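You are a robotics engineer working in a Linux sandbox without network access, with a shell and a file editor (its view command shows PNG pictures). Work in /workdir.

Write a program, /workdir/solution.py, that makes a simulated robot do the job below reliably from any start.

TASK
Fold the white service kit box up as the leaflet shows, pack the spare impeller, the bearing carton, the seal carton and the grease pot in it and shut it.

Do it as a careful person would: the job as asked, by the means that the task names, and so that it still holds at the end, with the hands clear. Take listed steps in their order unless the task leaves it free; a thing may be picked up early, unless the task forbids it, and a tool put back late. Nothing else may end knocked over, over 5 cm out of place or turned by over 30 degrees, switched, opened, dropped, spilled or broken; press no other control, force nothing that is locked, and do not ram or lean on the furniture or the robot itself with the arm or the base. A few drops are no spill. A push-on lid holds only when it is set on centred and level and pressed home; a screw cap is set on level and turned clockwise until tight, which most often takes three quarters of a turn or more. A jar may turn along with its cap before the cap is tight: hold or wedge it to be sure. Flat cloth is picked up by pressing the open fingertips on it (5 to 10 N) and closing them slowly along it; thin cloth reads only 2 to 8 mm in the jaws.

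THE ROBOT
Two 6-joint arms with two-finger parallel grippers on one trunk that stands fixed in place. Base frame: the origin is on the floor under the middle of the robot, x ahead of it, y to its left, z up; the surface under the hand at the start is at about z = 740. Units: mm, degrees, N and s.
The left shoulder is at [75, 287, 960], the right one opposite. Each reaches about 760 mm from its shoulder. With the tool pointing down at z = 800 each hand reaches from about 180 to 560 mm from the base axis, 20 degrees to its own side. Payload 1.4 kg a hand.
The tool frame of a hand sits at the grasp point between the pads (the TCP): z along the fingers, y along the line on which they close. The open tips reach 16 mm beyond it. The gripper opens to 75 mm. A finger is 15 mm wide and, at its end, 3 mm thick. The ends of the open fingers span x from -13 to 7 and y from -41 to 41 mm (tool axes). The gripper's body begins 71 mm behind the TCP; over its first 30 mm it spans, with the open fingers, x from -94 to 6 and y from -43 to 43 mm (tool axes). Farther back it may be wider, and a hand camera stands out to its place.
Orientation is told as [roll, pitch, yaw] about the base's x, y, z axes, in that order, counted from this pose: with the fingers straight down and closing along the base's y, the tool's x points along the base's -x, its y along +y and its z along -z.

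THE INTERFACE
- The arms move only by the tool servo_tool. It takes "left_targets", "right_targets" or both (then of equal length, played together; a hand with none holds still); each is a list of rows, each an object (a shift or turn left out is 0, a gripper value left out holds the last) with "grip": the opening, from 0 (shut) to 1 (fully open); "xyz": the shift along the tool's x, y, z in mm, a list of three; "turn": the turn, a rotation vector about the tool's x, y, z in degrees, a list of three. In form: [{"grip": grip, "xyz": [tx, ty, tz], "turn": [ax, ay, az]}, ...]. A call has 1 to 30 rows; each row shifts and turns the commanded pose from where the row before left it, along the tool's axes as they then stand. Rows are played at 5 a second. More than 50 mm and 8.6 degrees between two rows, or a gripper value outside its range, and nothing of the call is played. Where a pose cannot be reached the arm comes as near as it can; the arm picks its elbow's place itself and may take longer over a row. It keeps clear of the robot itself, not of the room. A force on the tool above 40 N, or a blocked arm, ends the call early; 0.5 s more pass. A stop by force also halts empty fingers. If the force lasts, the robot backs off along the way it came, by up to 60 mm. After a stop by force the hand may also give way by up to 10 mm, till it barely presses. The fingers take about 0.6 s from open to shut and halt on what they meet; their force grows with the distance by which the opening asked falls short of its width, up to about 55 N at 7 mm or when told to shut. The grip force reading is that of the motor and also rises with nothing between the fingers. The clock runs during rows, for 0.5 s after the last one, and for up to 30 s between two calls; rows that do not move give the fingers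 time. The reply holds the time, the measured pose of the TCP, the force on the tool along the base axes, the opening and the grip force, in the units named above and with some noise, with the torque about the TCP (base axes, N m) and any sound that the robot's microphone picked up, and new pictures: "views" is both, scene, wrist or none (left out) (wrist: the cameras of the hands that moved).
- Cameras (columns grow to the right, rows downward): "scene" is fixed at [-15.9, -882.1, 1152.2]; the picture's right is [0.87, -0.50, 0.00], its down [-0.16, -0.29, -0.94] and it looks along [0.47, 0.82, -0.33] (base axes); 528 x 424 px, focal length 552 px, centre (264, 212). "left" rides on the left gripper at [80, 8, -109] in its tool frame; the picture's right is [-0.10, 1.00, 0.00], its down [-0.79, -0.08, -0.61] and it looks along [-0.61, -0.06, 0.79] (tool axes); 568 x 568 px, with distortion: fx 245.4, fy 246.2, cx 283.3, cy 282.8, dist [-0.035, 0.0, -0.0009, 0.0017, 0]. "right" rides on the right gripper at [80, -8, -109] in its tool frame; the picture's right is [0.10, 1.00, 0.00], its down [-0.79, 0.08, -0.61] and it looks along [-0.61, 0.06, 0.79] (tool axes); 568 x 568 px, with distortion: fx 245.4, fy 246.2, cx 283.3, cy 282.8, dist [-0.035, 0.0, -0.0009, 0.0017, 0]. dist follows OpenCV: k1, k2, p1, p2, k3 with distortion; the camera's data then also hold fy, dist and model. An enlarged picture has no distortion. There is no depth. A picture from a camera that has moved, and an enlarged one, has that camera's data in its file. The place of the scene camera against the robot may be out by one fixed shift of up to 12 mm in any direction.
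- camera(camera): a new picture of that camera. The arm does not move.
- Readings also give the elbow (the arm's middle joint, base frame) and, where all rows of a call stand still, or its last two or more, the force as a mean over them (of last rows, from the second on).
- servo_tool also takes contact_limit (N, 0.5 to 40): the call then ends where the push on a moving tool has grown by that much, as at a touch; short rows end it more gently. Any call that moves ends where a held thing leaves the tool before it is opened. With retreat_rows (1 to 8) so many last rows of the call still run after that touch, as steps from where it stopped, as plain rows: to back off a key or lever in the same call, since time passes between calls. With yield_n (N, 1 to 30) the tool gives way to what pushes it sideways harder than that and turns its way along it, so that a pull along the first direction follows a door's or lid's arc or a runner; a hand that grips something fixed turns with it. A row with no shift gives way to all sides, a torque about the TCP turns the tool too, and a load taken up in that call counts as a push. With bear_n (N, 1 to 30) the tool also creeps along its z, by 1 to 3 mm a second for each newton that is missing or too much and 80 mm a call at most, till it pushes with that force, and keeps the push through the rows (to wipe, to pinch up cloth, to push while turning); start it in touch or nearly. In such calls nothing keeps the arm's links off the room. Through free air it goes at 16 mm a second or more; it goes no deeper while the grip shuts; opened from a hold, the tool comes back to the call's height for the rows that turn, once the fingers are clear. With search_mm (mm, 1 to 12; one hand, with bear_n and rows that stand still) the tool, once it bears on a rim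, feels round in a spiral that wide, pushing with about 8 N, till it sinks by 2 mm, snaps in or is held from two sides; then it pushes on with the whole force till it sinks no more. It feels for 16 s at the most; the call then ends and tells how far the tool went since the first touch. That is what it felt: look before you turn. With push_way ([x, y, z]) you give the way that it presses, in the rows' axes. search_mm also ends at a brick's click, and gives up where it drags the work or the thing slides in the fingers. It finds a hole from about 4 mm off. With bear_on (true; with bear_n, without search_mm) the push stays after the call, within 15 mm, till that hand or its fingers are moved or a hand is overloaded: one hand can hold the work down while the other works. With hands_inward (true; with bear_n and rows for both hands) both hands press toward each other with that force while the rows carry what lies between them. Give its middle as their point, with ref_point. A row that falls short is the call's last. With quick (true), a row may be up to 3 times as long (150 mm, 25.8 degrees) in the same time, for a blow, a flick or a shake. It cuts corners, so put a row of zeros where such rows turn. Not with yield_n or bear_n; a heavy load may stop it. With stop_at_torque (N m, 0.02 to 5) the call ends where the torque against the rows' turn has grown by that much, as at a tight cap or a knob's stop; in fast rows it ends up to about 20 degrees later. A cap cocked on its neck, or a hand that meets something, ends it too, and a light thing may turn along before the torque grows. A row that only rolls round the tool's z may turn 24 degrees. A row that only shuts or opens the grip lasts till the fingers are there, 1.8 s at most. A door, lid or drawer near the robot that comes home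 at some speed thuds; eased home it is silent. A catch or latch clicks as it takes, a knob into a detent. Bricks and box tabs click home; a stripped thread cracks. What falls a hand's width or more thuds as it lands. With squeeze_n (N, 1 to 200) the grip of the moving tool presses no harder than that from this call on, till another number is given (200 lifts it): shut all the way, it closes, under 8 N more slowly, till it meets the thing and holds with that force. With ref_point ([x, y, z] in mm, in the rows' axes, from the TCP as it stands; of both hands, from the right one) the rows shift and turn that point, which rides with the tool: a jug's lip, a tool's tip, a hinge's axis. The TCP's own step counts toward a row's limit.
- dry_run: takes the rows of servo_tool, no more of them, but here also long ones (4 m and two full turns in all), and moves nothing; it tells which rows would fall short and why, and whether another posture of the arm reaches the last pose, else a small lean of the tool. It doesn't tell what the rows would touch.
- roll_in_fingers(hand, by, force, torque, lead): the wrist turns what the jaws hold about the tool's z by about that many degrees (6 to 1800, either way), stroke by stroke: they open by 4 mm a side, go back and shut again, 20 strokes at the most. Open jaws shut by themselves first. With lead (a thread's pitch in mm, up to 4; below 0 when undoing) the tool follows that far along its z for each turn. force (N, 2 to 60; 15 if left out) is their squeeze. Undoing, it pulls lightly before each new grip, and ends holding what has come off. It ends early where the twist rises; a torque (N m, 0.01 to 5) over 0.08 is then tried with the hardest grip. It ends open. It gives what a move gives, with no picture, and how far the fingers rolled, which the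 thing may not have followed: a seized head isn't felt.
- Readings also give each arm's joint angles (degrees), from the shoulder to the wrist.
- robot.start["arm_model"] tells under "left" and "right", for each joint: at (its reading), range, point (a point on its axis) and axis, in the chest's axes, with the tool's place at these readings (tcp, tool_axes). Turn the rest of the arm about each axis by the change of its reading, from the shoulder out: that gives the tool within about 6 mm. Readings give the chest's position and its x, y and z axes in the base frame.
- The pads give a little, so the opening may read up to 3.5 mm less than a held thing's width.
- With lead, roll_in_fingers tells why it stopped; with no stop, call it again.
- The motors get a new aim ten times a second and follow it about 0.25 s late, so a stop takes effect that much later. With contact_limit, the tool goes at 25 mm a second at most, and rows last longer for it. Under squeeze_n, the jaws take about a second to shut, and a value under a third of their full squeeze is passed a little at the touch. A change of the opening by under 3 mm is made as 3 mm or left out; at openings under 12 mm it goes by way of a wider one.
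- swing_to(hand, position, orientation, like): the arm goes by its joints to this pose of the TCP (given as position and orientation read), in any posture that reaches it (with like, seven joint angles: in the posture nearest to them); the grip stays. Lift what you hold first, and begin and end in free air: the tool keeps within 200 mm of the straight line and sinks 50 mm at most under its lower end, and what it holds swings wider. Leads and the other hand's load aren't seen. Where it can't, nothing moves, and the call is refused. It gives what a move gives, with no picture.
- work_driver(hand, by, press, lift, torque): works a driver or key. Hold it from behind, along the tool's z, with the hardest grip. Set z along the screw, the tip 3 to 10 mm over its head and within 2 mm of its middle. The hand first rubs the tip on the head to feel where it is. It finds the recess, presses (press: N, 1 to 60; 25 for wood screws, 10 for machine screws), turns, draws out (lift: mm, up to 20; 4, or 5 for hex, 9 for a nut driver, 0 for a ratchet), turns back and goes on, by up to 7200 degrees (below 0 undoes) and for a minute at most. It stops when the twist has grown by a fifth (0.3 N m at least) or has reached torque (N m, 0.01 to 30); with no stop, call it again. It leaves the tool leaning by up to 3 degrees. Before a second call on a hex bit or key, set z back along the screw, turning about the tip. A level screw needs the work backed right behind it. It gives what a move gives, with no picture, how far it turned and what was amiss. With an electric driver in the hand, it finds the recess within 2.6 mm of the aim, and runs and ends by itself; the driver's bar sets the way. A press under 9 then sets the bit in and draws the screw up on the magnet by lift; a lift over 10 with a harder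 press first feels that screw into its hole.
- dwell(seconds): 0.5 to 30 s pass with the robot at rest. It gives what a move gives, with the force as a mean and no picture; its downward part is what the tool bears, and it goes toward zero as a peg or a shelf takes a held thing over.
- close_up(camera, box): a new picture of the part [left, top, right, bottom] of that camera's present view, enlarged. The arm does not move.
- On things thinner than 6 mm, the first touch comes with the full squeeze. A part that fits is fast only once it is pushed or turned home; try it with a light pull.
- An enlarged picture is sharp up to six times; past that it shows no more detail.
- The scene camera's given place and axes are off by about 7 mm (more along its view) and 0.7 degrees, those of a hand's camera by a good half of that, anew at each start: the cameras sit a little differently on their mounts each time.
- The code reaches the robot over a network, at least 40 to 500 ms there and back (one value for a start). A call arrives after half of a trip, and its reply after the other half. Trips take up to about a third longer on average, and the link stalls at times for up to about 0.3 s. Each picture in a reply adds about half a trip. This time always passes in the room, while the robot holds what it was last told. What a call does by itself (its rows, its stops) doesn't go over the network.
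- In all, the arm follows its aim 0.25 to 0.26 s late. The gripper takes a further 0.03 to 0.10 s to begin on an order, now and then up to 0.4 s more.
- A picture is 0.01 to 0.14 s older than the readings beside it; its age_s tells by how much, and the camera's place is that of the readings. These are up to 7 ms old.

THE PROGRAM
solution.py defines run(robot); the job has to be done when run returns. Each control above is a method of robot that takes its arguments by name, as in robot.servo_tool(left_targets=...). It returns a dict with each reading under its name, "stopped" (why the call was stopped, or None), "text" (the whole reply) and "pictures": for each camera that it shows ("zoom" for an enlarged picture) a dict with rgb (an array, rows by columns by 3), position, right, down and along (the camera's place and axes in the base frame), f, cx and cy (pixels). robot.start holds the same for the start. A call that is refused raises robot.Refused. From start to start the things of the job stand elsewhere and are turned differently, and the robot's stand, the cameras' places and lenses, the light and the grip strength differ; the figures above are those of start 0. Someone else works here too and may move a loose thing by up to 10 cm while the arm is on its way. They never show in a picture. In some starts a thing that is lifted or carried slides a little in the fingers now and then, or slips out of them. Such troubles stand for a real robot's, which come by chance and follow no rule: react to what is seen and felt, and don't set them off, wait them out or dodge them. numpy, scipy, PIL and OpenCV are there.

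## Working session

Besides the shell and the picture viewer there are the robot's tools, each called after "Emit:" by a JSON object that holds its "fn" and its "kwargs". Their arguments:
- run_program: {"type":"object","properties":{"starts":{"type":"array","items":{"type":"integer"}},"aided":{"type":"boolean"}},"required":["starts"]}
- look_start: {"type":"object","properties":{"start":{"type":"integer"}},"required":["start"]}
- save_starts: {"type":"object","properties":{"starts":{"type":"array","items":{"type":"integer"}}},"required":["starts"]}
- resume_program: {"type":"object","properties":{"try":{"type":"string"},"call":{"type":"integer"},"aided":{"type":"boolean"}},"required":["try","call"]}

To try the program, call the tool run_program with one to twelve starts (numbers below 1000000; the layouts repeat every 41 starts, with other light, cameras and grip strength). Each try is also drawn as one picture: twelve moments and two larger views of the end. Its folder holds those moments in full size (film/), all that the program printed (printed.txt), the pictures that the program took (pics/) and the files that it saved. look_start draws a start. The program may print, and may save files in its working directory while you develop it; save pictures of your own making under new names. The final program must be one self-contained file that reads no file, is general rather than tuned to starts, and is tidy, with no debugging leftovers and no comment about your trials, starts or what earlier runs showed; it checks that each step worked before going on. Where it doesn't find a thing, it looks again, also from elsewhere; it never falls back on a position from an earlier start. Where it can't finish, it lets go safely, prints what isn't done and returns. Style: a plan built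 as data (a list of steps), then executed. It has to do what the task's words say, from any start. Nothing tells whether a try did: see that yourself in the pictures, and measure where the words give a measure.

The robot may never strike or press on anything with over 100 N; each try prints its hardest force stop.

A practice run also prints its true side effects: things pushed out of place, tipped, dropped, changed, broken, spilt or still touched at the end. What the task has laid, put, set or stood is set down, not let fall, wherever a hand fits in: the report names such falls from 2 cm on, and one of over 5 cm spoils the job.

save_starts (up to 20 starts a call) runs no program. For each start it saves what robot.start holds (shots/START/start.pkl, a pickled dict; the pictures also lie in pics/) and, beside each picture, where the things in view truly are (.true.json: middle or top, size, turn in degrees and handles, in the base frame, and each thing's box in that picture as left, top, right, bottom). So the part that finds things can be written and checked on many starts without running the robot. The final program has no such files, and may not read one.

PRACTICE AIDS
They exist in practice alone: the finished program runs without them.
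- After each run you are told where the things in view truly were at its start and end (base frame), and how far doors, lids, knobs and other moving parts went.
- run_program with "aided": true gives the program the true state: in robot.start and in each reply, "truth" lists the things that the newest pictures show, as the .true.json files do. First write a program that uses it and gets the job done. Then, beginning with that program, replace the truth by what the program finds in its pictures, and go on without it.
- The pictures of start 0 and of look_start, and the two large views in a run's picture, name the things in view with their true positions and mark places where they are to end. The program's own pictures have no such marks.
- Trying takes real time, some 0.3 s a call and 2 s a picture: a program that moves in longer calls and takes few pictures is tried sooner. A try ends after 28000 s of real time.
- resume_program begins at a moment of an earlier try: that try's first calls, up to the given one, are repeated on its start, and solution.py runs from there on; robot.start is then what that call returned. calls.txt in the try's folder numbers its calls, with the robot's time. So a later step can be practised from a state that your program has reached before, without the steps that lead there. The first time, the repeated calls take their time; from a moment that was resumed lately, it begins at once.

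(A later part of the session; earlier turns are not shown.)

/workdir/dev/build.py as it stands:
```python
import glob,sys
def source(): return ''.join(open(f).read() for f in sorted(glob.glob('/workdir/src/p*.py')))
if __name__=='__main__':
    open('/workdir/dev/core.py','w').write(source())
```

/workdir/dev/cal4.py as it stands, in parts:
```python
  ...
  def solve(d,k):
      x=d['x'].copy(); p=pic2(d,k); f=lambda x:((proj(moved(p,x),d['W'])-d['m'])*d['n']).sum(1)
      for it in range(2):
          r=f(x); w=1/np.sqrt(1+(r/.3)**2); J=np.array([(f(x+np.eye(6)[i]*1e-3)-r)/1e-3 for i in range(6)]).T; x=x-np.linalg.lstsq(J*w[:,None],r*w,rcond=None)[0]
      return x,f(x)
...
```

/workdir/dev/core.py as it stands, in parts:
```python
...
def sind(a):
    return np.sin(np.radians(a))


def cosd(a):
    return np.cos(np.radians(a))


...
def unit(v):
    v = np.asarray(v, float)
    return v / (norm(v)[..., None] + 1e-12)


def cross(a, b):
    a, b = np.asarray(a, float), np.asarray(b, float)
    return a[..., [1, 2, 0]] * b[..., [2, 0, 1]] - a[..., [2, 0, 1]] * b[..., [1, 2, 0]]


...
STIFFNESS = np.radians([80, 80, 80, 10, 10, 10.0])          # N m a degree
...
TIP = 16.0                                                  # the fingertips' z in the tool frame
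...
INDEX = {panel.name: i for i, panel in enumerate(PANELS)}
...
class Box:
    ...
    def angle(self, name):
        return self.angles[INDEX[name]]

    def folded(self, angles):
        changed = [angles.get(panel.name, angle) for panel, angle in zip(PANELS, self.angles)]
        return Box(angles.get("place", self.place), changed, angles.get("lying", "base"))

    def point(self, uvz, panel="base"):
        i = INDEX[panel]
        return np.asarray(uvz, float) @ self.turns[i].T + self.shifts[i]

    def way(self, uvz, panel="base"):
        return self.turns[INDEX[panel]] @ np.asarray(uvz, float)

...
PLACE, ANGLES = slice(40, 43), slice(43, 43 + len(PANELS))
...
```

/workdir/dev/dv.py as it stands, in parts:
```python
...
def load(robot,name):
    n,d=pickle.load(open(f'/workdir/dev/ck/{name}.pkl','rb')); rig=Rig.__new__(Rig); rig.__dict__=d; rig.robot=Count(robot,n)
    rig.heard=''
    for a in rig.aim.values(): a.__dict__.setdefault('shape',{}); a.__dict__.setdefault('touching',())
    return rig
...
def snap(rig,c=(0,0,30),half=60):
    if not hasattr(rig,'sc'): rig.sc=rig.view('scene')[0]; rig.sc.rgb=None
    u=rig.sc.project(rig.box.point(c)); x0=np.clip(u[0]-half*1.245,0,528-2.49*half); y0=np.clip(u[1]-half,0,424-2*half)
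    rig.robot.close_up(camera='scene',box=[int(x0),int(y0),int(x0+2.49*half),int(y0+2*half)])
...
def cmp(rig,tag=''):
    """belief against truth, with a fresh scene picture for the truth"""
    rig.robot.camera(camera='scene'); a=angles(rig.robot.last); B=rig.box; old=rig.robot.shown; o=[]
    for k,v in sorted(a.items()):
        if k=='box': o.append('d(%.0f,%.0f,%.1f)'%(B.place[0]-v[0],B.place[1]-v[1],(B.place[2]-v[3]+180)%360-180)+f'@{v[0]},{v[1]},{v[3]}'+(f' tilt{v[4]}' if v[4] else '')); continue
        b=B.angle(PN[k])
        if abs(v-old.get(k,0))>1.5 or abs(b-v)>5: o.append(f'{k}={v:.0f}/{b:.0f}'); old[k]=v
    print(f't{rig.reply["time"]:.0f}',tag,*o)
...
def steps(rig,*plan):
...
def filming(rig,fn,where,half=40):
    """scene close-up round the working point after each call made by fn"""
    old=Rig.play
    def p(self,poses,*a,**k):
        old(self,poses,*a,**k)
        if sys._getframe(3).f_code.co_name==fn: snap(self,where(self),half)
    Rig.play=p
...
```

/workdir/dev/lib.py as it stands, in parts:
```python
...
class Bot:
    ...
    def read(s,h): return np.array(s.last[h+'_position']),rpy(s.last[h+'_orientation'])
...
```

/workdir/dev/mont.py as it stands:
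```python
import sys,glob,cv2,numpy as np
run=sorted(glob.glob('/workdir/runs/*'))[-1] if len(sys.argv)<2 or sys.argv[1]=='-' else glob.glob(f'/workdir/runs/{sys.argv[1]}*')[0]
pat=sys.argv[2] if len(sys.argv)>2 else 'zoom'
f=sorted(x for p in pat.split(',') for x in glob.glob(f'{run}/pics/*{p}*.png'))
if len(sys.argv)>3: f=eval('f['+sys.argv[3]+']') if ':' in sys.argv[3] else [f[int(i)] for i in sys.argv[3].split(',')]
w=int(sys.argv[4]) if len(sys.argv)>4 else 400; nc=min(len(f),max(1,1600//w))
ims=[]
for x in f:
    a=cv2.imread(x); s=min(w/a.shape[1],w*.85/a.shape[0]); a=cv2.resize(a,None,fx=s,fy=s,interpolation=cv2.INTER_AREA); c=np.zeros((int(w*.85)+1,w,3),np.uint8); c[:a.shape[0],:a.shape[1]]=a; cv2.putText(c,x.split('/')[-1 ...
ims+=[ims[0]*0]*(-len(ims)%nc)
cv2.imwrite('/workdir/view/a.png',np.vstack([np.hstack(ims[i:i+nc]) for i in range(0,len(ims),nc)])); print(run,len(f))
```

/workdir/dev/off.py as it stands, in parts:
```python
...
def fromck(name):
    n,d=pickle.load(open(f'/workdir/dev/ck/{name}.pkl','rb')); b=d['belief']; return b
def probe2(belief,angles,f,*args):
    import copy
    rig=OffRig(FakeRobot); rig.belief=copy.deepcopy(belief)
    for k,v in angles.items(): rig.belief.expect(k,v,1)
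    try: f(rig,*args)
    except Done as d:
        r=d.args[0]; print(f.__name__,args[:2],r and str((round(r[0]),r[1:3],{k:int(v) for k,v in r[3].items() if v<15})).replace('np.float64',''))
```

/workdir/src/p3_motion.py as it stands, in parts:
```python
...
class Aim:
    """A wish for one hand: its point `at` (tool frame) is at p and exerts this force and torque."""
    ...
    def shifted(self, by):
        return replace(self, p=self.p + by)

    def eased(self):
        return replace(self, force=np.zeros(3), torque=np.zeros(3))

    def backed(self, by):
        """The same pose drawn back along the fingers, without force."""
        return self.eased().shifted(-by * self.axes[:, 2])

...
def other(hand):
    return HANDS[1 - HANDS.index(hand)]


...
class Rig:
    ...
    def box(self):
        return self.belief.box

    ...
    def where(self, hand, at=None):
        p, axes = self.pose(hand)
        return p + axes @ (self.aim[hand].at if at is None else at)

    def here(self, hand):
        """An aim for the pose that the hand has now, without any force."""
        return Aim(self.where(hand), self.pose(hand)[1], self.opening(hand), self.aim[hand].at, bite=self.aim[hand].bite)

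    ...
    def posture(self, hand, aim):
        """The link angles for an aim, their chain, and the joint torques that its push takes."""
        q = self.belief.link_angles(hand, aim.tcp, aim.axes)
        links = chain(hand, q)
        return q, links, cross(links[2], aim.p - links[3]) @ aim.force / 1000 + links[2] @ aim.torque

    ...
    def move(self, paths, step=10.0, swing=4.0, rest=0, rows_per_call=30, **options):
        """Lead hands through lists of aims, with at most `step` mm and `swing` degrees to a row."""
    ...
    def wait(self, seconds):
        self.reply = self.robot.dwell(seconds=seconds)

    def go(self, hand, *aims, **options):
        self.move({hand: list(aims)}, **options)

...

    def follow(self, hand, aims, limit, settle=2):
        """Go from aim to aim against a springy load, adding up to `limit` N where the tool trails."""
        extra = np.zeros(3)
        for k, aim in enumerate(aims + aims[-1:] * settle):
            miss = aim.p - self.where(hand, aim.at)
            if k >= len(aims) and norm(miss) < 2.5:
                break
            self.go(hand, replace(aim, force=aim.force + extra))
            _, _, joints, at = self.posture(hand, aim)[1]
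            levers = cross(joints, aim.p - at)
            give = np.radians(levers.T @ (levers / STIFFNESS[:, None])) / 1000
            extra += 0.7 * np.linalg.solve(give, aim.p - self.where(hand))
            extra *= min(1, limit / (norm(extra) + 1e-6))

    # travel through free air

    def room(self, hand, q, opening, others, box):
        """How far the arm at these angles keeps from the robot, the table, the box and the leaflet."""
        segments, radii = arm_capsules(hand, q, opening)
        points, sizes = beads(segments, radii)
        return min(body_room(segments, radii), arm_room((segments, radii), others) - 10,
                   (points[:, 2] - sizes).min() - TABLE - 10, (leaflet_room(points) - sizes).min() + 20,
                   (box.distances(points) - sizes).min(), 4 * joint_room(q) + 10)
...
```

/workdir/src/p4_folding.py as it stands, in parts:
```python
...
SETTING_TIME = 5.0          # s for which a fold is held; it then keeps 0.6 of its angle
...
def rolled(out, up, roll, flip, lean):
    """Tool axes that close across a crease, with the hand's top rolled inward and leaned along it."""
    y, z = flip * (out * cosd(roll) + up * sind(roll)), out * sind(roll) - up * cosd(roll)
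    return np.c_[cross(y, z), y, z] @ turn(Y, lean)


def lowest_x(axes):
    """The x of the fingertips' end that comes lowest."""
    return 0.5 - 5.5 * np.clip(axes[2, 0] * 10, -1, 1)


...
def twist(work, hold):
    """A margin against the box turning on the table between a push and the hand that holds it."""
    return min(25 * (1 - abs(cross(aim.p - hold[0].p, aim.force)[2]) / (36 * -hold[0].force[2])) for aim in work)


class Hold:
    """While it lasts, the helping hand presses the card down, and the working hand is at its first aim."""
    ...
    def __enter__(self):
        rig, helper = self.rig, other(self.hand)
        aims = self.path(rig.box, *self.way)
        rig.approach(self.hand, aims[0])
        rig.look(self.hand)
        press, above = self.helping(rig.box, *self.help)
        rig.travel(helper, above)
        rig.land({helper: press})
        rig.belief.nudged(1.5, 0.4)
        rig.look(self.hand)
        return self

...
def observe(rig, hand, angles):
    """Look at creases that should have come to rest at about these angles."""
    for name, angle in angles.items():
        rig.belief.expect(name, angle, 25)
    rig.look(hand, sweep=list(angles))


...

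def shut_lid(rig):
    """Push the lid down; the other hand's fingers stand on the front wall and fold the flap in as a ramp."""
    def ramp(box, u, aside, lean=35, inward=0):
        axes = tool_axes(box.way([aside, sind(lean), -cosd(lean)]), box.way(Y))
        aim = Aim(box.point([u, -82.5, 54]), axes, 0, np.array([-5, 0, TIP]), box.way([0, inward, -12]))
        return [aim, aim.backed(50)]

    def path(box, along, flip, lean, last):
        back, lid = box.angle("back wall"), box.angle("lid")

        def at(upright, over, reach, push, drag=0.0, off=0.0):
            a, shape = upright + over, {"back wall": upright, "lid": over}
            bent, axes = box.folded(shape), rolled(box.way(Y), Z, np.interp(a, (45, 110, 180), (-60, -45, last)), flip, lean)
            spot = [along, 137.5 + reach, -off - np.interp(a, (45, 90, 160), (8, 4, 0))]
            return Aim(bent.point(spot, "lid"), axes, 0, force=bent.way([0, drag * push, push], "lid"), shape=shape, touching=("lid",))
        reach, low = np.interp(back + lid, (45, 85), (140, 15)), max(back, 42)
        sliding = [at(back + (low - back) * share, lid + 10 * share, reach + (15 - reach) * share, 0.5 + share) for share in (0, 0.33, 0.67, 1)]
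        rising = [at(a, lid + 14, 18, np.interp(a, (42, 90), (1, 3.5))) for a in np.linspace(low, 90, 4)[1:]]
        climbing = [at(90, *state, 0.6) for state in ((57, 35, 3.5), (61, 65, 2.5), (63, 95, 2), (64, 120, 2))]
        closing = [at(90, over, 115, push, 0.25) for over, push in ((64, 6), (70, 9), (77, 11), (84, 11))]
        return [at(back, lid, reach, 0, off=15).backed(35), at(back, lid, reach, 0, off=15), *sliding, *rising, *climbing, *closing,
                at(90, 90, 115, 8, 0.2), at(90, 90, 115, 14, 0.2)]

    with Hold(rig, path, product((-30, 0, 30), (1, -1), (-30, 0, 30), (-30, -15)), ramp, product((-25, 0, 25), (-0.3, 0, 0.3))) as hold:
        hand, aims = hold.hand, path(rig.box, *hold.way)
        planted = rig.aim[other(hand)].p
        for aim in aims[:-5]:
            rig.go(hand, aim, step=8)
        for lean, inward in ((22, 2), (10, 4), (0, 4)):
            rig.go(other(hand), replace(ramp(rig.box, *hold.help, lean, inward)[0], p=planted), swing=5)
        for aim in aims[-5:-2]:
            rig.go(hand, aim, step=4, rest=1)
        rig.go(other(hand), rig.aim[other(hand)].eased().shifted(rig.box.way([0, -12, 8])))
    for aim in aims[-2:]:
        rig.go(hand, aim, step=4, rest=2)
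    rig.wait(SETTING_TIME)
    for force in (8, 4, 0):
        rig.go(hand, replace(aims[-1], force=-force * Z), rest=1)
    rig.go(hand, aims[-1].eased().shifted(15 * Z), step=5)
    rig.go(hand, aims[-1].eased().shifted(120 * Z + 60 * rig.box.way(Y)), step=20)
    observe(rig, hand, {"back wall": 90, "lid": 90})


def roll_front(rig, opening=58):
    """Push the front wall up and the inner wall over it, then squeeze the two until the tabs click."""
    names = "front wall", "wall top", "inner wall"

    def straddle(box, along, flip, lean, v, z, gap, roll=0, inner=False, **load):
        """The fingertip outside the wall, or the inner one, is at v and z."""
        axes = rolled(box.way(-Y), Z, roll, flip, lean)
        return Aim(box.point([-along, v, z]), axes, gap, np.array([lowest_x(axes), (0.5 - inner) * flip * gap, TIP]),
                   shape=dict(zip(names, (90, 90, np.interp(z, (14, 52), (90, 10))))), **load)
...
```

```bash
cd /workdir
python3 - <<'E'
s=open('src/p3_motion.py').read()
a=s.index('    def follow('); b=s.index('    # travel through free air')
s=s[:a]+'''    def shortfall(self, hand):
        """The added force that would bring a free tool to its aim."""
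        aim = self.aim[hand]
        _, _, joints, at = self.posture(hand, aim)[1]
        levers = cross(joints, aim.p - at)
        return np.linalg.solve(np.radians(levers.T @ (levers / STIFFNESS[:, None])) / 1000, aim.p - self.where(hand))

'''+s[b:]
open('src/p3_motion.py','w').write(s)
s=open('src/p4_folding.py').read()
s=s.replace("press, above = self.helping(rig.box, *self.help)","press, above = self.helping(rig.box, *self.help)[:2]")
a=s.index('def shut_lid'); b=s.index('def roll_front')
new='''def shut_lid(rig):
    """One hand stands the back wall up and lowers the lid; the other holds the tray, then tucks the flap in."""
    tucking = (61, 70, 3), (63, 82, 5.5), (66, 93, 7.5), (70, 103, 9), (74, 108, 9), (78, 106, 8.5), (81, 103, 8)   # lid, flap, N

    def tuck(box, u, flip, lean):
        axes = rolled(box.way(-Y), Z, -45, flip, lean)

        def at(lid, flap, push, off=0.0):
            shape = {"back wall": 90, "lid": lid, "flap": flap}
            bent = box.folded(shape)
            return Aim(bent.point([u, 326, -off], "flap"), axes, 0, np.array([0.5, -3 * flip, TIP]),
                       push * unit(bent.way(Z, "flap") + box.way(Y)), shape=shape, touching=("flap",))
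        planted = Aim(box.point([u, -83, 54]), axes, 0, np.array([lowest_x(axes), 3 * flip, TIP]), -8 * Z)
        lid, flap = np.clip(box.angle("lid"), 55, 70), box.angle("flap")
        return [planted, planted.backed(50), at(lid, flap, 0, 15).backed(20), at(lid, flap, 0, 6), at(lid, flap, 1.5), *[at(*state) for state in tucking]]

    def path(box, along, flip, lean, last):
        back, lid = box.angle("back wall"), box.angle("lid")

        def at(upright, over, reach, push, drag=0.0, off=0.0):
            a, shape = upright + over, {"back wall": upright, "lid": over}
            bent, axes = box.folded(shape), rolled(box.way(Y), Z, np.interp(a, (45, 110, 180), (-60, -45, last)), flip, lean)
            spot = [along, 137.5 + reach, -off - np.interp(a, (45, 90, 160), (8, 4, 0))]
            return Aim(bent.point(spot, "lid"), axes, 0, force=bent.way([0, drag * push, push], "lid"), shape=shape, touching=("lid",))
        reach, low = np.interp(back + lid, (45, 85), (140, 15)), max(back, 42)
        sliding = [at(back + (low - back) * share, lid + 10 * share, reach + (15 - reach) * share, 0.5 + share) for share in (0, 0.33, 0.67, 1)]
        rising = [at(a, lid + 14, 18, np.interp(a, (42, 90), (1, 3.5))) for a in np.linspace(low, 90, 4)[1:]]
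        climbing = [at(90, 56, 32, 3, 0.4), at(90, 59, 45, 2.5)]
        bracing = [at(90, over, 45, 1.6 * push - 2, 0.3) for over, _, push in tucking]
        return [at(back, lid, reach, 0, off=15).backed(35), at(back, lid, reach, 0, off=15), *sliding, *rising, *climbing, *bracing,
                at(90, 90, 45, 12, 0.1), at(90, 90, 45, 20, 0.1)]

    with Hold(rig, path, product((-30, 0, 30), (1, -1), (-30, 0, 30), (-30, -15)), tuck, product((-25, 0, 25), (1, -1), (-30, 0, 30))) as hold:
        hand, helper, aims = hold.hand, other(hold.hand), path(rig.box, *hold.way)
        for aim in aims[:11]:
            rig.go(hand, aim, step=8)
        rig.go(helper, rig.aim[helper].eased(), rig.aim[helper].backed(50), step=15)
        observe(rig, helper, {"back wall": 90, "lid": 60, "flap": rig.box.angle("flap")})
        tucks, extra = tuck(rig.box, *hold.help), np.zeros(3)
        rig.go(helper, *tucks[2:5], rest=1)
        for push, brace in zip(tucks[5:], aims[11:]):
            rig.move({helper: [replace(push, force=push.force + extra)], hand: [brace]}, step=4, rest=1)
            extra = np.clip(extra + 0.6 * rig.shortfall(helper), -4, 4)
        rig.move({helper: [rig.here(helper).backed(8)], hand: [replace(aims[-3], force=aims[-2].force)]}, step=3)
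    for aim in aims[-2:]:
        rig.go(hand, aim, step=4, rest=2)
    rig.wait(SETTING_TIME)
    for force in (12, 8, 4, 0):
        rig.go(hand, replace(aims[-1], force=-force * Z), rest=1)
    rig.go(hand, aims[-1].eased().shifted(15 * Z), step=5)
    rig.go(hand, aims[-1].eased().shifted(120 * Z + 60 * rig.box.way(Y)), step=20)
    observe(rig, hand, {"back wall": 90, "lid": 90})


'''
open('src/p4_folding.py','w').write(s[:a]+new+s[b:])
s=open('dev/dv.py').read()
s=s.replace("if sys._getframe(3).f_code.co_name==fn: snap","if fn in (sys._getframe(3).f_code.co_name,sys._getframe(2).f_code.co_name): snap")
open('dev/dv.py','w').write(s)
E
python3 dev/build.py; cat > /tmp/a.py <<'E'
import sys; sys.path.insert(0,'/workdir/dev')
from off import *
b=fromck('flap60'); probe2(b,{},shut_lid)
for place in ((395,25,170),(400,20,180),(400,20,195)):
    b.x[PLACE]=place; print(place);  probe2(b,{},shut_lid)
E
python3 /tmp/a.py
cat > solution.py <<'E'
import sys; sys.path.insert(0,'/workdir/dev')
from dv import *
def run(robot):
    rig=load(robot,'flap60')
    filming(rig,'shut_lid',lambda r:(0,-20,60),62)
    steps(rig,(shut_lid,)); rig.wait(20); cmp(rig); snap(rig,(0,0,70),55)
E
```

```text
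shut_lid () (9, ('right', ((30, -1, 0, -15), (25, 1, 0))), {'load': 14, 'lag': 13})
(395, 25, 170)
shut_lid () (7, ('right', ((30, -1, 0, -15), (25, 1, 0))), {'load': 14, 'lag': 10})
(400, 20, 180)
shut_lid () (8, ('right', ((30, -1, 0, -15), (25, 1, 0))), {'load': 14, 'lag': 12})
(400, 20, 195)
shut_lid () (7, ('right', ((30, -1, 0, -15), (25, 1, 0))), {'load': 13, 'lag': 14})
```

Emit:
{"fn": "resume_program", "kwargs": {"try": "070_start0", "call": 408, "aided": true}}

```text
start 0: the program ran to its end; ended at 930 s after 76 calls; force stops 0; side effects: none; picture: runs/071_start0/film.png
truly, at the start (base frame, mm): white service kit box middle [428.0, 18.0, 741.0], turned -175.0 degrees; spare impeller middle [639.0, 179.0, 749.0], turned 109.0 degrees; white service kit box inside top [428.0, 16.0, 743.0], turned -175.0 degrees; bearing carton middle [424.0, 270.0, 748.0], turned -92.0 degrees; seal carton middle [508.0, -498.0, 749.0], turned -111.0 degrees; grease pot middle [302.0, -366.0, 749.0], turned -155.0 degrees; white service kit box right lid wing middle [334.0, -213.0, 741.0], turned to 0.0 degrees (shut 90.0, open 0.0); white service kit box lid middle [446.0, -201.0, 741.0], turned to 0.0 degrees (shut 90.0, open 0.0); white service kit box lid flap middle [454.0, -303.0, 741.0], turned to 0.0 degrees (shut 90.0, open 0.0); white service kit box right back ear middle [315.0, -104.0, 741.0], turned to 0.0 degrees (shut 90.0, open 0.0); white service kit box right front ear middle [297.0, 120.0, 741.0], turned to -0.0 degrees (shut 90.0, open 0.0); white service kit box back wall middle [437.0, -94.0, 741.0], turned to -0.0 degrees (shut 90.0, open 0.0); white service kit box right side middle [306.0, 8.0, 741.0], turned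 to 0.0 degrees (shut 90.0, open 0.0); white service kit box left lid wing middle [557.0, -195.0, 741.0], turned to 0.0 degrees (shut 90.0, open 0.0); white service kit box front wall middle [419.0, 130.0, 741.0], turned to -0.0 degrees (shut 90.0, open 0.0); white service kit box wall top middle [416.0, 158.0, 741.0], turned to -0.0 degrees (shut 90.0, open 0.0)
truly, at the end (base frame, mm): white service kit box middle [402.0, 40.0, 741.0], turned -176.0 degrees; spare impeller middle [639.0, 179.0, 749.0], turned 109.0 degrees; white service kit box inside top [402.0, 39.0, 743.0], turned -176.0 degrees; bearing carton middle [424.0, 270.0, 748.0], turned -92.0 degrees; seal carton middle [508.0, -498.0, 749.0], turned -111.0 degrees; grease pot middle [302.0, -366.0, 749.0], turned -155.0 degrees; white service kit box lid flap middle [405.0, -14.0, 950.0], turned to 41.3 degrees (shut 90.0, open 0.0); white service kit box lid middle [408.0, -54.0, 860.0], turned to 53.8 degrees (shut 90.0, open 0.0); white service kit box wall top middle [397.0, 124.0, 793.0], turned to 79.9 degrees (shut 90.0, open 0.0); white service kit box right lid wing middle [314.0, -40.0, 858.0], turned to 87.8 degrees (shut 90.0, open 0.0); white service kit box front wall middle [397.0, 127.0, 767.0], turned to 89.5 degrees (shut 90.0, open 0.0); white service kit box inner wall middle [397.0, 120.0, 769.0], turned to 99.2 degrees (shut 90.0, open 0.0); white service kit box right front ear middle [329.0, 119.0, 767.0], turned to 89.6 degrees (shut 90.0, open 0.0); white service kit box left lid wing middle [499.0, -29.0, 858.0], turned to 87.7 degrees (shut 90.0, open 0.0); white service kit box right side middle [305.0, 34.0, 767.0], turned to 89.4 degrees (shut 90.0, open 0.0); white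 service kit box right back ear middle [339.0, -47.0, 767.0], turned to 89.1 degrees (shut 90.0, open 0.0)
truly, parts that move: white service kit box right lid wing turns from 90 (shut) to 0 (open) degrees: 0 at the start, 0 to 87.9 on the way, 87.8 at the end; white service kit box lid turns from 90 (shut) to 0 (open) degrees: 0 at the start, 0 to 87 on the way, 53.8 at the end; white service kit box lid flap turns from 90 (shut) to 0 (open) degrees: 0 at the start, -5 to 95 on the way, 41.3 at the end; white service kit box right back ear turns from 90 (shut) to 0 (open) degrees: 0 at the start, 0 to 90.1 on the way, 89.1 at the end; white service kit box right front ear turns from 90 (shut) to 0 (open) degrees: -0 at the start, -0 to 89.6 on the way, 89.6 at the end; white service kit box back wall turns from 90 (shut) to 0 (open) degrees: -0 at the start, -0 to 90.5 on the way, 52.4 at the end; white service kit box right side turns from 90 (shut) to 0 (open) degrees: 0 at the start, 0 to 89.6 on the way, 89.4 at the end; white service kit box left lid wing turns from 90 (shut) to 0 (open) degrees: 0 at the start, 0 to 87.9 on the way, 87.7 at the end
t907 shut_lid  FL=41/41 FW=90/89 IW=99/99 LID=54/54 LW=88/88 RBE=89/89 RFE=90/90 RS=89/89 RW=88/88 WT=80/80 d(-1,3,-0.6)@402,40,-176
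t929  d(-1,3,-0.6)@402,40,-176
```

```bash
cd /workdir; dev/ls | tail -n +11; python3 dev/mont.py - zoom 10: 400
```

```text
425 r@32,131,67 e2,-5,4 F0,-1,0 w0/43 LID=41 BW=42 LBE=90
427 r@32,125,52 e2,-6,2 F1,0,-1 w0/42 BW=46
429 r@34,107,65 e4,-6,2 F0,-1,1 w0/42 BW=63 LID=43
431 r@33,90,66 e3,-4,-2 F0,-1,1 w0/41 BW=78 LID=46
433 r@33,74,63 e3,-1,-3 F-1,-2,0 w0/42 BW=90 LID=54
435 r@33,59,68 e3,-2,-4 F-1,-3,0 w0/42 LID=62
437 r@33,50,72 e3,1,-5 F-3,-3,-1 w0/42
439 l@24,-118,87 e-2,2,0 F0,0,1 w0/41
443 l@26,-79,119 e1,2,1 F1,1,-1 w0/41 box402,21,741,-176,0 LID=63
445 l@26,-75,116 e1,1,0 F0,2,-2 w0/40 r@35,47,72 e3,0,-4 r1,-1,0 F-2,-2,0 w0/42 FL=60 LID=65 BW=89
447 l@24,-70,105 e-1,5,-2 F1,1,-1 w0/41 r@35,41,68 e3,-5,-7 r1,-1,0 F-2,-4,-2 w0/42 FL=55 LID=72 BW=90
449 l@23,-60,101 e-2,13,6 F0,0,-2 w0/41 r@37,30,62 e5,-15,-10 r-1,-1,1 F-3,-2,-3 w0/42 box400,29,741,-176,0 LID=79
451 l@24,-56,95 e-1,15,12 F0,1,-1 w0/42 r@37,23,58 e5,-20,-11 r-2,-1,1 F-2,-2,-4 w0/42 box399,34,741,-176,0 LID=84 FL=50
453 l@26,-54,86 e1,16,14 F0,1,-1 w0/41 r@37,23,58 e5,-19,-9 r-2,-1,1 F-3,-2,-6 w0/42 FL=46
455 l@30,-56,72 e5,17,11 F0,0,-2 w0/41 r@37,23,58 e5,-19,-6 r-3,-1,1 F-3,-3,-6 w0/42 FL=45
457 l@30,-56,65 e5,18,13 F1,0,-1 w0/41 r@37,23,57 e5,-18,-4 r-3,-1,0 F-3,-2,-9 w0/42 FL=43
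459 l@33,-56,73 e4,6,3 F0,-1,1 w0/41 r@38,23,57 e6,-19,-4 r-3,-1,1 F-2,1,-9 w0/42 LID=86 FL=41
461 l@23,-116,121 e-4,2,1 F0,0,1 w0/41 FL=40
462 r@39,22,57 e7,-19,3 F-2,0,-12 w0/42
464 r@39,20,57 e7,-20,3 F-1,-1,-20 w0/42 FL=30
467 r@38,22,56 e6,-19,2 F-2,2,-12 w0/42 FL=26
469 r@38,22,56 e6,-18,2 F-1,0,-10 w0/42
471 r@38,22,56 e6,-18,2 F0,0,-8 w0/42
473 r@38,22,56 e6,-18,2 F-1,0,-6 w0/42 FL=30
475 r@34,32,71 e2,-8,2 F0,0,1 w0/42 box401,34,741,-176,0 LID=72 FL=41 BW=85
477 r@32,96,175 e0,-4,1 F0,0,1 w0/42 box402,40,741,-176,0 LID=54 BW=52
/workdir/runs/071_start0 20
```

```bash
cd /workdir
python3 - <<'E'
s=open('src/p4_folding.py').read()
a=s.index('def shut_lid'); b=s.index('def roll_front')
new='''def shut_lid(rig):
    """One hand stands the back wall up and lowers the lid; the other holds the front wall as a shoehorn for the flap."""
    def horn(box, u, flip, lean):
        def at(roll, opening=None):
            gap = opening or (10 + 11 * sind(roll)) / cosd(roll)
            return Aim(box.point([u, -78, 54]), rolled(box.way(-Y), Z, -roll, flip, lean), gap,
                       np.array([0.5, -flip * gap / 2, TIP - 11]), -4 * Z, bite=0 if opening else 10, touching=tuple(INDEX))
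        return [at(45, 34), at(45, 34).eased().shifted(45 * Z), at(45), at(35), at(25), at(15), at(15, 16).backed(50)]

    def path(box, along, flip, lean, last):
        back, lid = box.angle("back wall"), box.angle("lid")

        def at(upright, over, reach, push, drag=0.0, off=0.0):
            a, shape = upright + over, {"back wall": upright, "lid": over}
            bent, axes = box.folded(shape), rolled(box.way(Y), Z, np.interp(a, (45, 110, 180), (-60, -45, last)), flip, lean)
            spot = [along, 137.5 + reach, -off - np.interp(a, (45, 90, 160), (8, 4, 0))]
            return Aim(bent.point(spot, "lid"), axes, 0, force=bent.way([0, drag * push, push], "lid"), shape=shape, touching=("lid",))
        reach, low = np.interp(back + lid, (45, 85), (140, 15)), max(back, 42)
        sliding = [at(back + (low - back) * share, lid + 10 * share, reach + (15 - reach) * share, 0.5 + share) for share in (0, 0.33, 0.67, 1)]
        rising = [at(a, lid + 14, 18, np.interp(a, (42, 90), (1, 3.5))) for a in np.linspace(low, 90, 4)[1:]]
        climbing = [at(90, *state, 0.6) for state in ((57, 35, 3.5), (61, 65, 2.5), (63, 95, 2), (64, 115, 2))]
        closing = [at(90, over, 110, push, 0.2) for over, push in ((63, 4), (66, 7), (72, 8), (78, 8), (82, 9))]
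        return [at(back, lid, reach, 0, off=15).backed(35), at(back, lid, reach, 0, off=15), *sliding, *rising, *climbing, *closing,
                at(90, 90, 110, 8, 0.2), at(90, 90, 110, 14, 0.2)]

    with Hold(rig, path, product((-30, 0, 30), (1, -1), (-30, 0, 30), (-30, -15)), horn, product((-25, 0, 25), (1, -1), (-20, 0, 20))) as hold:
        hand, helper, aims = hold.hand, other(hold.hand), path(rig.box, *hold.way)
        horns = horn(rig.box, *hold.help)
        rig.go(helper, horns[2], rest=3, squeeze_n=15)
        for aim in aims[:14]:
            rig.go(hand, aim, step=8, persist=2)
        for aim in horns[3:6]:
            rig.go(helper, aim, swing=3, persist=2)
        for aim in aims[14:-2]:
            rig.go(hand, aim, step=4, rest=1, persist=2)
        rig.go(helper, replace(horns[5].eased(), opening=16, bite=0), horns[6], squeeze_n=200, persist=2)
    for aim in aims[-2:]:
        rig.go(hand, aim, step=4, rest=2)
    rig.wait(SETTING_TIME)
    for force in (8, 4, 0):
        rig.go(hand, replace(aims[-1], force=-force * Z), rest=1)
    rig.go(hand, aims[-1].eased().shifted(15 * Z), step=5)
    rig.go(hand, aims[-1].eased().shifted(120 * Z + 60 * rig.box.way(Y)), step=20)
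    observe(rig, hand, {"back wall": 90, "lid": 90})


'''
open('src/p4_folding.py','w').write(s[:a]+new+s[b:])
s=open('src/p4_folding.py').read()
s=s.replace("/ (36 * -hold[0].force[2])) for aim in work)","/ (36 * max(-hold[0].force[2], 12))) for aim in work)")
open('src/p4_folding.py','w').write(s)
E
python3 dev/build.py; python3 /tmp/a.py
```

```text
shut_lid () (8, ('right', ((30, -1, 0, -30), (25, 1, 0))), {'lag': 14, 'gap': 11})
(395, 25, 170)
shut_lid () (6, ('right', ((30, -1, 0, -30), (25, 1, -20))), {'lag': 9, 'gap': 13})
(400, 20, 180)
shut_lid () (7, ('right', ((30, -1, 0, -30), (25, 1, -20))), {'lag': 12, 'gap': 13})
(400, 20, 195)
shut_lid () (6, ('right', ((30, -1, 0, -30), (25, 1, 0))), {'gap': 10})
```

Emit:
{"fn": "resume_program", "kwargs": {"try": "070_start0", "call": 408, "aided": true}}

```text
start 0: the program ran to its end; ended at 932 s after 73 calls; force stops 0; side effects: sk box front is still touched; sk box back is still touched; sk box lid is still touched; picture: runs/072_start0/film.png
truly, at the start (base frame, mm): white service kit box middle [428.0, 18.0, 741.0], turned -175.0 degrees; spare impeller middle [639.0, 179.0, 749.0], turned 109.0 degrees; white service kit box inside top [428.0, 16.0, 743.0], turned -175.0 degrees; bearing carton middle [424.0, 270.0, 748.0], turned -92.0 degrees; seal carton middle [508.0, -498.0, 749.0], turned -111.0 degrees; grease pot middle [302.0, -366.0, 749.0], turned -155.0 degrees; white service kit box right lid wing middle [334.0, -213.0, 741.0], turned to 0.0 degrees (shut 90.0, open 0.0); white service kit box lid middle [446.0, -201.0, 741.0], turned to 0.0 degrees (shut 90.0, open 0.0); white service kit box lid flap middle [454.0, -303.0, 741.0], turned to 0.0 degrees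 (shut 90.0, open 0.0); white service kit box right back ear middle [315.0, -104.0, 741.0], turned to 0.0 degrees (shut 90.0, open 0.0); white service kit box right front ear middle [297.0, 120.0, 741.0], turned to -0.0 degrees (shut 90.0, open 0.0); white service kit box back wall middle [437.0, -94.0, 741.0], turned to -0.0 degrees (shut 90.0, open 0.0); white service kit box right side middle [306.0, 8.0, 741.0], turned to 0.0 degrees (shut 90.0, open 0.0); white service kit box left lid wing middle [557.0, -195.0, 741.0], turned to 0.0 degrees (shut 90.0, open 0.0); white service kit box front wall middle [419.0, 130.0, 741.0], turned to -0.0 degrees (shut 90.0, open 0.0); white service kit box wall top middle [416.0, 158.0, 741.0], turned to -0.0 degrees (shut 90.0, open 0.0)
truly, at the end (base frame, mm): white service kit box middle [390.0, 80.0, 870.0], turned -176.0 degrees; spare impeller middle [639.0, 179.0, 749.0], turned 109.0 degrees; white service kit box inside top [391.0, 78.0, 871.0], turned -176.0 degrees; bearing carton middle [424.0, 270.0, 748.0], turned -92.0 degrees; seal carton middle [508.0, -498.0, 749.0], turned -111.0 degrees; grease pot middle [302.0, -366.0, 749.0], turned -155.0 degrees; white service kit box inner wall middle [392.0, 161.0, 892.0], turned to 98.9 degrees (shut 90.0, open 0.0); white service kit box front wall middle [390.0, 168.0, 890.0], turned to 89.5 degrees (shut 90.0, open 0.0); white service kit box wall top middle [399.0, 167.0, 915.0], turned to 80.1 degrees (shut 90.0, open 0.0); white service kit box back wall middle [407.0, -9.0, 898.0], turned to 80.6 degrees (shut 90.0, open 0.0); white service kit box right back ear middle [342.0, -6.0, 920.0], turned to 90.1 degrees (shut 90.0, open 0.0); white service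 kit box left back ear middle [471.0, 4.0, 877.0], turned to 90.1 degrees (shut 90.0, open 0.0); white service kit box right side middle [307.0, 75.0, 925.0], turned to 89.4 degrees (shut 90.0, open 0.0); white service kit box lid middle [431.0, 41.0, 982.0], turned to 45.3 degrees (shut 90.0, open 0.0); white service kit box right lid wing middle [339.0, 52.0, 1003.0], turned to 87.6 degrees (shut 90.0, open 0.0); white service kit box left side middle [490.0, 89.0, 863.0], turned to 88.8 degrees (shut 90.0, open 0.0)
truly, parts that move: white service kit box right lid wing turns from 90 (shut) to 0 (open) degrees: 0 at the start, 0 to 87.8 on the way, 87.6 at the end; white service kit box lid turns from 90 (shut) to 0 (open) degrees: 0 at the start, 0 to 56.3 on the way, 45.3 at the end; white service kit box lid flap turns from 90 (shut) to 0 (open) degrees: 0 at the start, 0 to 54.5 on the way, 43.4 at the end; white service kit box right back ear turns from 90 (shut) to 0 (open) degrees: 0 at the start, 0 to 90.1 on the way, 90.1 at the end; white service kit box right front ear turns from 90 (shut) to 0 (open) degrees: -0 at the start, -0 to -0 on the way, -0 at the end; white service kit box back wall turns from 90 (shut) to 0 (open) degrees: -0 at the start, -0 to 90.5 on the way, 80.6 at the end; white service kit box right side turns from 90 (shut) to 0 (open) degrees: 0 at the start, 0 to 89.5 on the way, 89.4 at the end; white service kit box left lid wing turns from 90 (shut) to 0 (open) degrees: 0 at the start, 0 to 87.8 on the way, 87.8 at the end
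ODD 419 stopped in row 1 (left hand): the held thing left the tool; the commanded pose is now the measured one []
ODD 478 stopped in row 4 (left hand): the held thing left the tool; the commanded pose is now the measured one []
TROUBLE shut_lid [] stopped in row 4 (left hand): the held thing left the tool; the commanded pose is now the measured one
t931  BW=81/35 FW=90/89 IW=99/99 LBE=90/90 LID=45/34 LS=89/89 RBE=90/90 RS=89/90 RW=88/88 WT=80/80 d(10,-59,0.4)@390,80,-176 tilt19
```

```bash
cd /workdir; dev/ls | tail -n +4; python3 dev/mont.py - zoom 13: 400
```

```text
413 l@28,-77,64 e3,1,0 F1,0,-1 w34/0
414 l@30,-77,52 e5,1,-2 F0,0,-1 w34/0
415 l@29,-77,51 e0,1,-1 F2,-1,-1 w34/2
417 l@25,-80,53 e0,-2,-1 F1,0,-3 w19/5 box409,17,757,-173,11 BW=37
420 l@25,-80,53 e0,-2,-1 F-1,0,-1 w15/4 r@30,201,101 e0,2,-1 r0,0,0 F0,0,1 w0/42 box409,14,772,-173,21 BW=40 LID=36
420 r@30,201,101 e0,2,-1 F0,0,1 w0/42
422 r@32,172,80 e2,1,-2 F0,-1,0 w0/41
424 r@29,155,88 e-1,-1,0 F3,-1,0 w0/42
426 r@30,143,77 e0,-2,1 F0,0,0 w0/42
428 r@31,134,66 e1,-3,2 F0,0,-2 w0/42
430 r@30,127,53 e0,-4,3 F0,-1,0 w0/42
432 r@35,108,65 e5,-5,2 F-1,-1,1 w0/42
434 r@30,93,65 e0,-1,-3 F0,-1,1 w0/42
436 r@27,90,59 e-3,15,-8 F-1,-7,0 w0/42 box411,16,771,-173,20 BW=50
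438 r@30,84,65 e0,26,-8 F0,-11,-2 w0/42 box409,20,774,-174,22 BW=52 LID=37
440 r@31,69,76 e1,38,-10 F-1,-13,-4 w0/42 box409,33,780,-175,26
442 r@31,45,89 e1,43,-8 F-3,-14,-7 w0/41 box409,52,787,-175,32
444 r@34,25,93 e4,41,-12 F-2,-14,-6 w0/42 box409,60,797,-176,40 LID=40
446 r@34,25,91 e4,35,-14 F2,-9,-4 w0/42
448 l@20,-115,31 e-5,-37,-23 F0,10,2 w13/18 box407,59,796,-177,38
450 l@26,-117,36 e1,-39,-18 F1,10,1 w17/18 box402,59,796,-176,34
452 l@27,-119,40 e2,-41,-14 F-1,12,-2 w20/19 box401,59,798,-176,31 BW=54
454 r@43,31,60 e13,44,-39 F-3,-12,-1 w0/42 box398,65,783,-176,25 BW=62
456 r@46,33,42 e16,51,-46 F-3,-12,0 w0/42 box396,67,774,-177,19 BW=70 LID=36
458 r@47,35,27 e17,56,-49 F-3,-11,0 w0/42 box395,67,767,-177,14 BW=77 LID=31
460 r@47,36,17 e17,58,-52 F-3,-12,0 w0/42 box396,68,761,-176,11 BW=82 LID=29
462 l@26,-137,88 e1,-46,-14 F0,8,1 w17/3 box399,85,790,-177,6 BW=90 LID=38
464 l@30,-150,150 e5,-40,-25 F1,4,7 w20/28 box395,111,830,-174,20 FL=43 LID=56
465 r@39,-2,33 e9,22,-21 F-3,-6,-5 w0/42 box396,113,831,-173,20
467 r@40,-3,25 e10,21,-29 F-1,-5,-8 w0/41 box395,117,828,-173,23 FL=41
470 r@39,-3,24 e9,21,-30 F-2,-5,-6 w0/42
472 r@39,-3,25 e9,20,-29 F-3,-5,-4 w0/42
474 r@36,-5,30 e6,18,-24 F-2,-7,-3 w0/42 box398,118,832,-173,22
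476 r@36,-1,56 e6,22,-13 F-1,-7,2 w0/42 box399,111,848,-174,16 FL=43 LID=52
478 r@32,22,117 e0,0,0 F0,-1,1 w0/42 box392,79,871,-175,16 BW=82 LID=45
/workdir/runs/072_start0 17
```

```bash
cd /workdir
python3 - <<'E'
s=open('src/p4_folding.py').read()
a=s.index('        def at(roll, opening=None):'); b=s.index('    def path(box, along, flip, lean, last):\n        back, lid')
s=s[:a]+'''        def at(roll, gap, outward=0, down=0):
            return Aim(box.point([u, -78, 54]), rolled(box.way(-Y), Z, -roll, flip, lean), gap,
                       np.array([0.5, -flip * gap / 2, TIP - 11]), box.way([0, -outward, -down]), touching=tuple(INDEX))
        return [at(45, 27, 0, 4), at(45, 27).shifted(45 * Z), at(35, 30, 0, 1), at(25, 35), at(14, 40), at(14, 40).backed(50)]

'''+s[b:]
a=s.index('        rig.go(helper, horns[2], rest=3'); b=s.index('    for aim in aims[-2:]:\n        rig.go(hand, aim, step=4, rest=2)\n    rig.wait')
s=s[:a]+'''        for aim in aims[:14]:
            rig.go(hand, aim, step=8)
        for aim in horns[2:5]:
            rig.go(helper, aim, swing=3)
        for aim in aims[14:-2]:
            rig.go(hand, aim, step=4, rest=1)
        rig.go(helper, horns[5])
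'''+s[b:]
open('src/p4_folding.py','w').write(s)
E
python3 dev/build.py; python3 /tmp/a.py | head -1
```

```text
shut_lid () (9, ('right', ((30, -1, 0, -30), (25, 1, 0))), {'lag': 14})
```

Emit:
{"fn": "resume_program", "kwargs": {"try": "070_start0", "call": 408, "aided": true}}

```text
start 0: the program ran to its end; ended at 927 s after 74 calls; force stops 0; side effects: none; picture: runs/073_start0/film.png
truly, at the start (base frame, mm): white service kit box middle [428.0, 18.0, 741.0], turned -175.0 degrees; spare impeller middle [639.0, 179.0, 749.0], turned 109.0 degrees; white service kit box inside top [428.0, 16.0, 743.0], turned -175.0 degrees; bearing carton middle [424.0, 270.0, 748.0], turned -92.0 degrees; seal carton middle [508.0, -498.0, 749.0], turned -111.0 degrees; grease pot middle [302.0, -366.0, 749.0], turned -155.0 degrees; white service kit box right lid wing middle [334.0, -213.0, 741.0], turned to 0.0 degrees (shut 90.0, open 0.0); white service kit box lid middle [446.0, -201.0, 741.0], turned to 0.0 degrees (shut 90.0, open 0.0); white service kit box lid flap middle [454.0, -303.0, 741.0], turned to 0.0 degrees (shut 90.0, open 0.0); white service kit box right back ear middle [315.0, -104.0, 741.0], turned to 0.0 degrees (shut 90.0, open 0.0); white service kit box right front ear middle [297.0, 120.0, 741.0], turned to -0.0 degrees (shut 90.0, open 0.0); white service kit box back wall middle [437.0, -94.0, 741.0], turned to -0.0 degrees (shut 90.0, open 0.0); white service kit box right side middle [306.0, 8.0, 741.0], turned to 0.0 degrees (shut 90.0, open 0.0); white service kit box left lid wing middle [557.0, -195.0, 741.0], turned to 0.0 degrees (shut 90.0, open 0.0); white service kit box front wall middle [419.0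, 130.0, 741.0], turned to -0.0 degrees (shut 90.0, open 0.0); white service kit box wall top middle [416.0, 158.0, 741.0], turned to -0.0 degrees (shut 90.0, open 0.0)
truly, at the end (base frame, mm): white service kit box middle [403.0, 40.0, 741.0], turned -175.0 degrees; spare impeller middle [639.0, 179.0, 749.0], turned 109.0 degrees; white service kit box inside top [403.0, 38.0, 743.0], turned -175.0 degrees; bearing carton middle [424.0, 270.0, 748.0], turned -92.0 degrees; seal carton middle [508.0, -498.0, 749.0], turned -111.0 degrees; grease pot middle [302.0, -366.0, 749.0], turned -155.0 degrees; white service kit box wall top middle [395.0, 123.0, 793.0], turned to 81.3 degrees (shut 90.0, open 0.0); white service kit box lid middle [403.0, 33.0, 789.0], turned to 94.6 degrees (shut 90.0, open 0.0); white service kit box inner wall middle [396.0, 119.0, 768.0], turned to 99.0 degrees (shut 90.0, open 0.0); white service kit box front wall middle [395.0, 126.0, 767.0], turned to 89.6 degrees (shut 90.0, open 0.0); white service kit box right back ear middle [342.0, -50.0, 767.0], turned to 89.5 degrees (shut 90.0, open 0.0); white service kit box back wall middle [411.0, -48.0, 767.0], turned to 87.7 degrees (shut 90.0, open 0.0); white service kit box right lid wing middle [311.0, 27.0, 769.0], turned to 88.0 degrees (shut 90.0, open 0.0); white service kit box right side middle [306.0, 31.0, 767.0], turned to 89.7 degrees (shut 90.0, open 0.0); white service kit box left back ear middle [478.0, -37.0, 767.0], turned to 89.7 degrees (shut 90.0, open 0.0); white service kit box left lid wing middle [495.0, 43.0, 769.0], turned to 88.0 degrees (shut 90.0, open 0.0)
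truly, parts that move: white service kit box right lid wing turns from 90 (shut) to 0 (open) degrees: 0 at the start, 0 to 88 on the way, 88 at the end; white service kit box lid turns from 90 (shut) to 0 (open) degrees: 0 at the start, 0 to 94.6 on the way, 94.6 at the end; white service kit box lid flap turns from 90 (shut) to 0 (open) degrees: 0 at the start, 0 to 98.3 on the way, 83.8 at the end; white service kit box right back ear turns from 90 (shut) to 0 (open) degrees: 0 at the start, 0 to 90.1 on the way, 89.5 at the end; white service kit box right front ear turns from 90 (shut) to 0 (open) degrees: -0 at the start, -0 to -0 on the way, -0 at the end; white service kit box back wall turns from 90 (shut) to 0 (open) degrees: -0 at the start, -0 to 90.5 on the way, 87.7 at the end; white service kit box right side turns from 90 (shut) to 0 (open) degrees: 0 at the start, 0 to 89.7 on the way, 89.7 at the end; white service kit box left lid wing turns from 90 (shut) to 0 (open) degrees: 0 at the start, 0 to 88 on the way, 88 at the end
t905 shut_lid  BW=88/88 FW=90/90 IW=99/99 LBE=90/90 LID=95/95 LW=88/88 RBE=90/89 RS=90/90 RW=88/88 WT=81/81 d(-4,2,-0.2)@403,40,-175
t927  d(-4,2,-0.2)@403,40,-175
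```

```bash
cd /workdir; dev/ls | sed -n '4,6p;14,$p'; python3 dev/mont.py - zoom 12: 400
```

```text
413 l@26,-77,65 e1,1,1 F1,0,-1 w27/0
414 l@29,-78,52 e4,0,-2 F-1,0,-1 w27/0
415 l@28,-77,51 e0,0,-1 F1,0,-4 w27/2
431 r@31,91,66 e1,-3,-1 F-1,-1,1 w0/42 BW=76 LID=45
433 r@30,73,64 e0,-2,-3 F-2,-3,0 w0/42 BW=90 LID=52
435 r@31,53,72 e1,-5,-2 F0,-3,0 w0/42 LID=63
437 r@31,30,83 e1,-1,-3 F1,-2,1 w0/42 box402,21,743,-175,1
439 r@31,7,94 e1,4,-3 F-2,-3,-1 w0/42
441 r@29,-7,101 e-1,9,-4 F-1,-6,-3 w0/42
443 r@31,-8,101 e1,2,-4 F2,-1,-2 w0/42
445 l@26,-85,50 e1,-7,-4 F0,4,1 w30/0 box403,27,741,-176,0 FL=61 BW=86
447 l@26,-89,50 e1,-11,-4 F0,3,1 w35/0 box403,30,741,-176,0 FL=72 BW=84
449 l@26,-91,50 e1,-13,-4 F-2,4,0 w40/0 box403,32,741,-176,0 FL=92
451 r@31,-17,88 e1,-4,-10 F-3,-3,-3 w0/42 LID=74 FL=98 BW=86
453 r@30,-19,85 e0,-1,-3 F-2,-6,-8 w0/42 LID=76
455 r@31,-19,84 e1,1,8 F-3,-9,-12 w0/42
457 r@31,-20,84 e1,3,15 F-4,-9,-17 w0/42
459 l@24,-92,103 e-1,-2,0 F0,-1,1 w40/0 box403,39,741,-175,0 LID=93 FL=87 BW=88
461 l@22,-104,177 e-3,4,2 F-1,0,1 w40/0
462 r@29,-29,51 e-1,-5,-3 F0,-1,-8 w0/42
464 r@30,-29,51 e0,-5,-3 F-2,-4,-15 w0/42 LID=94 WT=81 FL=84
467 r@31,-30,50 e1,-7,-4 F-1,-2,-9 w0/42
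469 r@30,-30,50 e0,-6,-4 F-1,-1,-6 w0/42
471 r@29,-30,51 e-1,-6,-3 F-2,-2,-2 w0/42
473 r@33,-27,68 e3,-4,-1 F-1,0,1 w0/42
475 r@29,32,175 e-1,-4,1 F0,0,0 w0/42
/workdir/runs/073_start0 18
```

```bash
cd /workdir
python3 dev/mont.py - zoom 13::2 400
```

```text
/workdir/runs/073_start0 9
```

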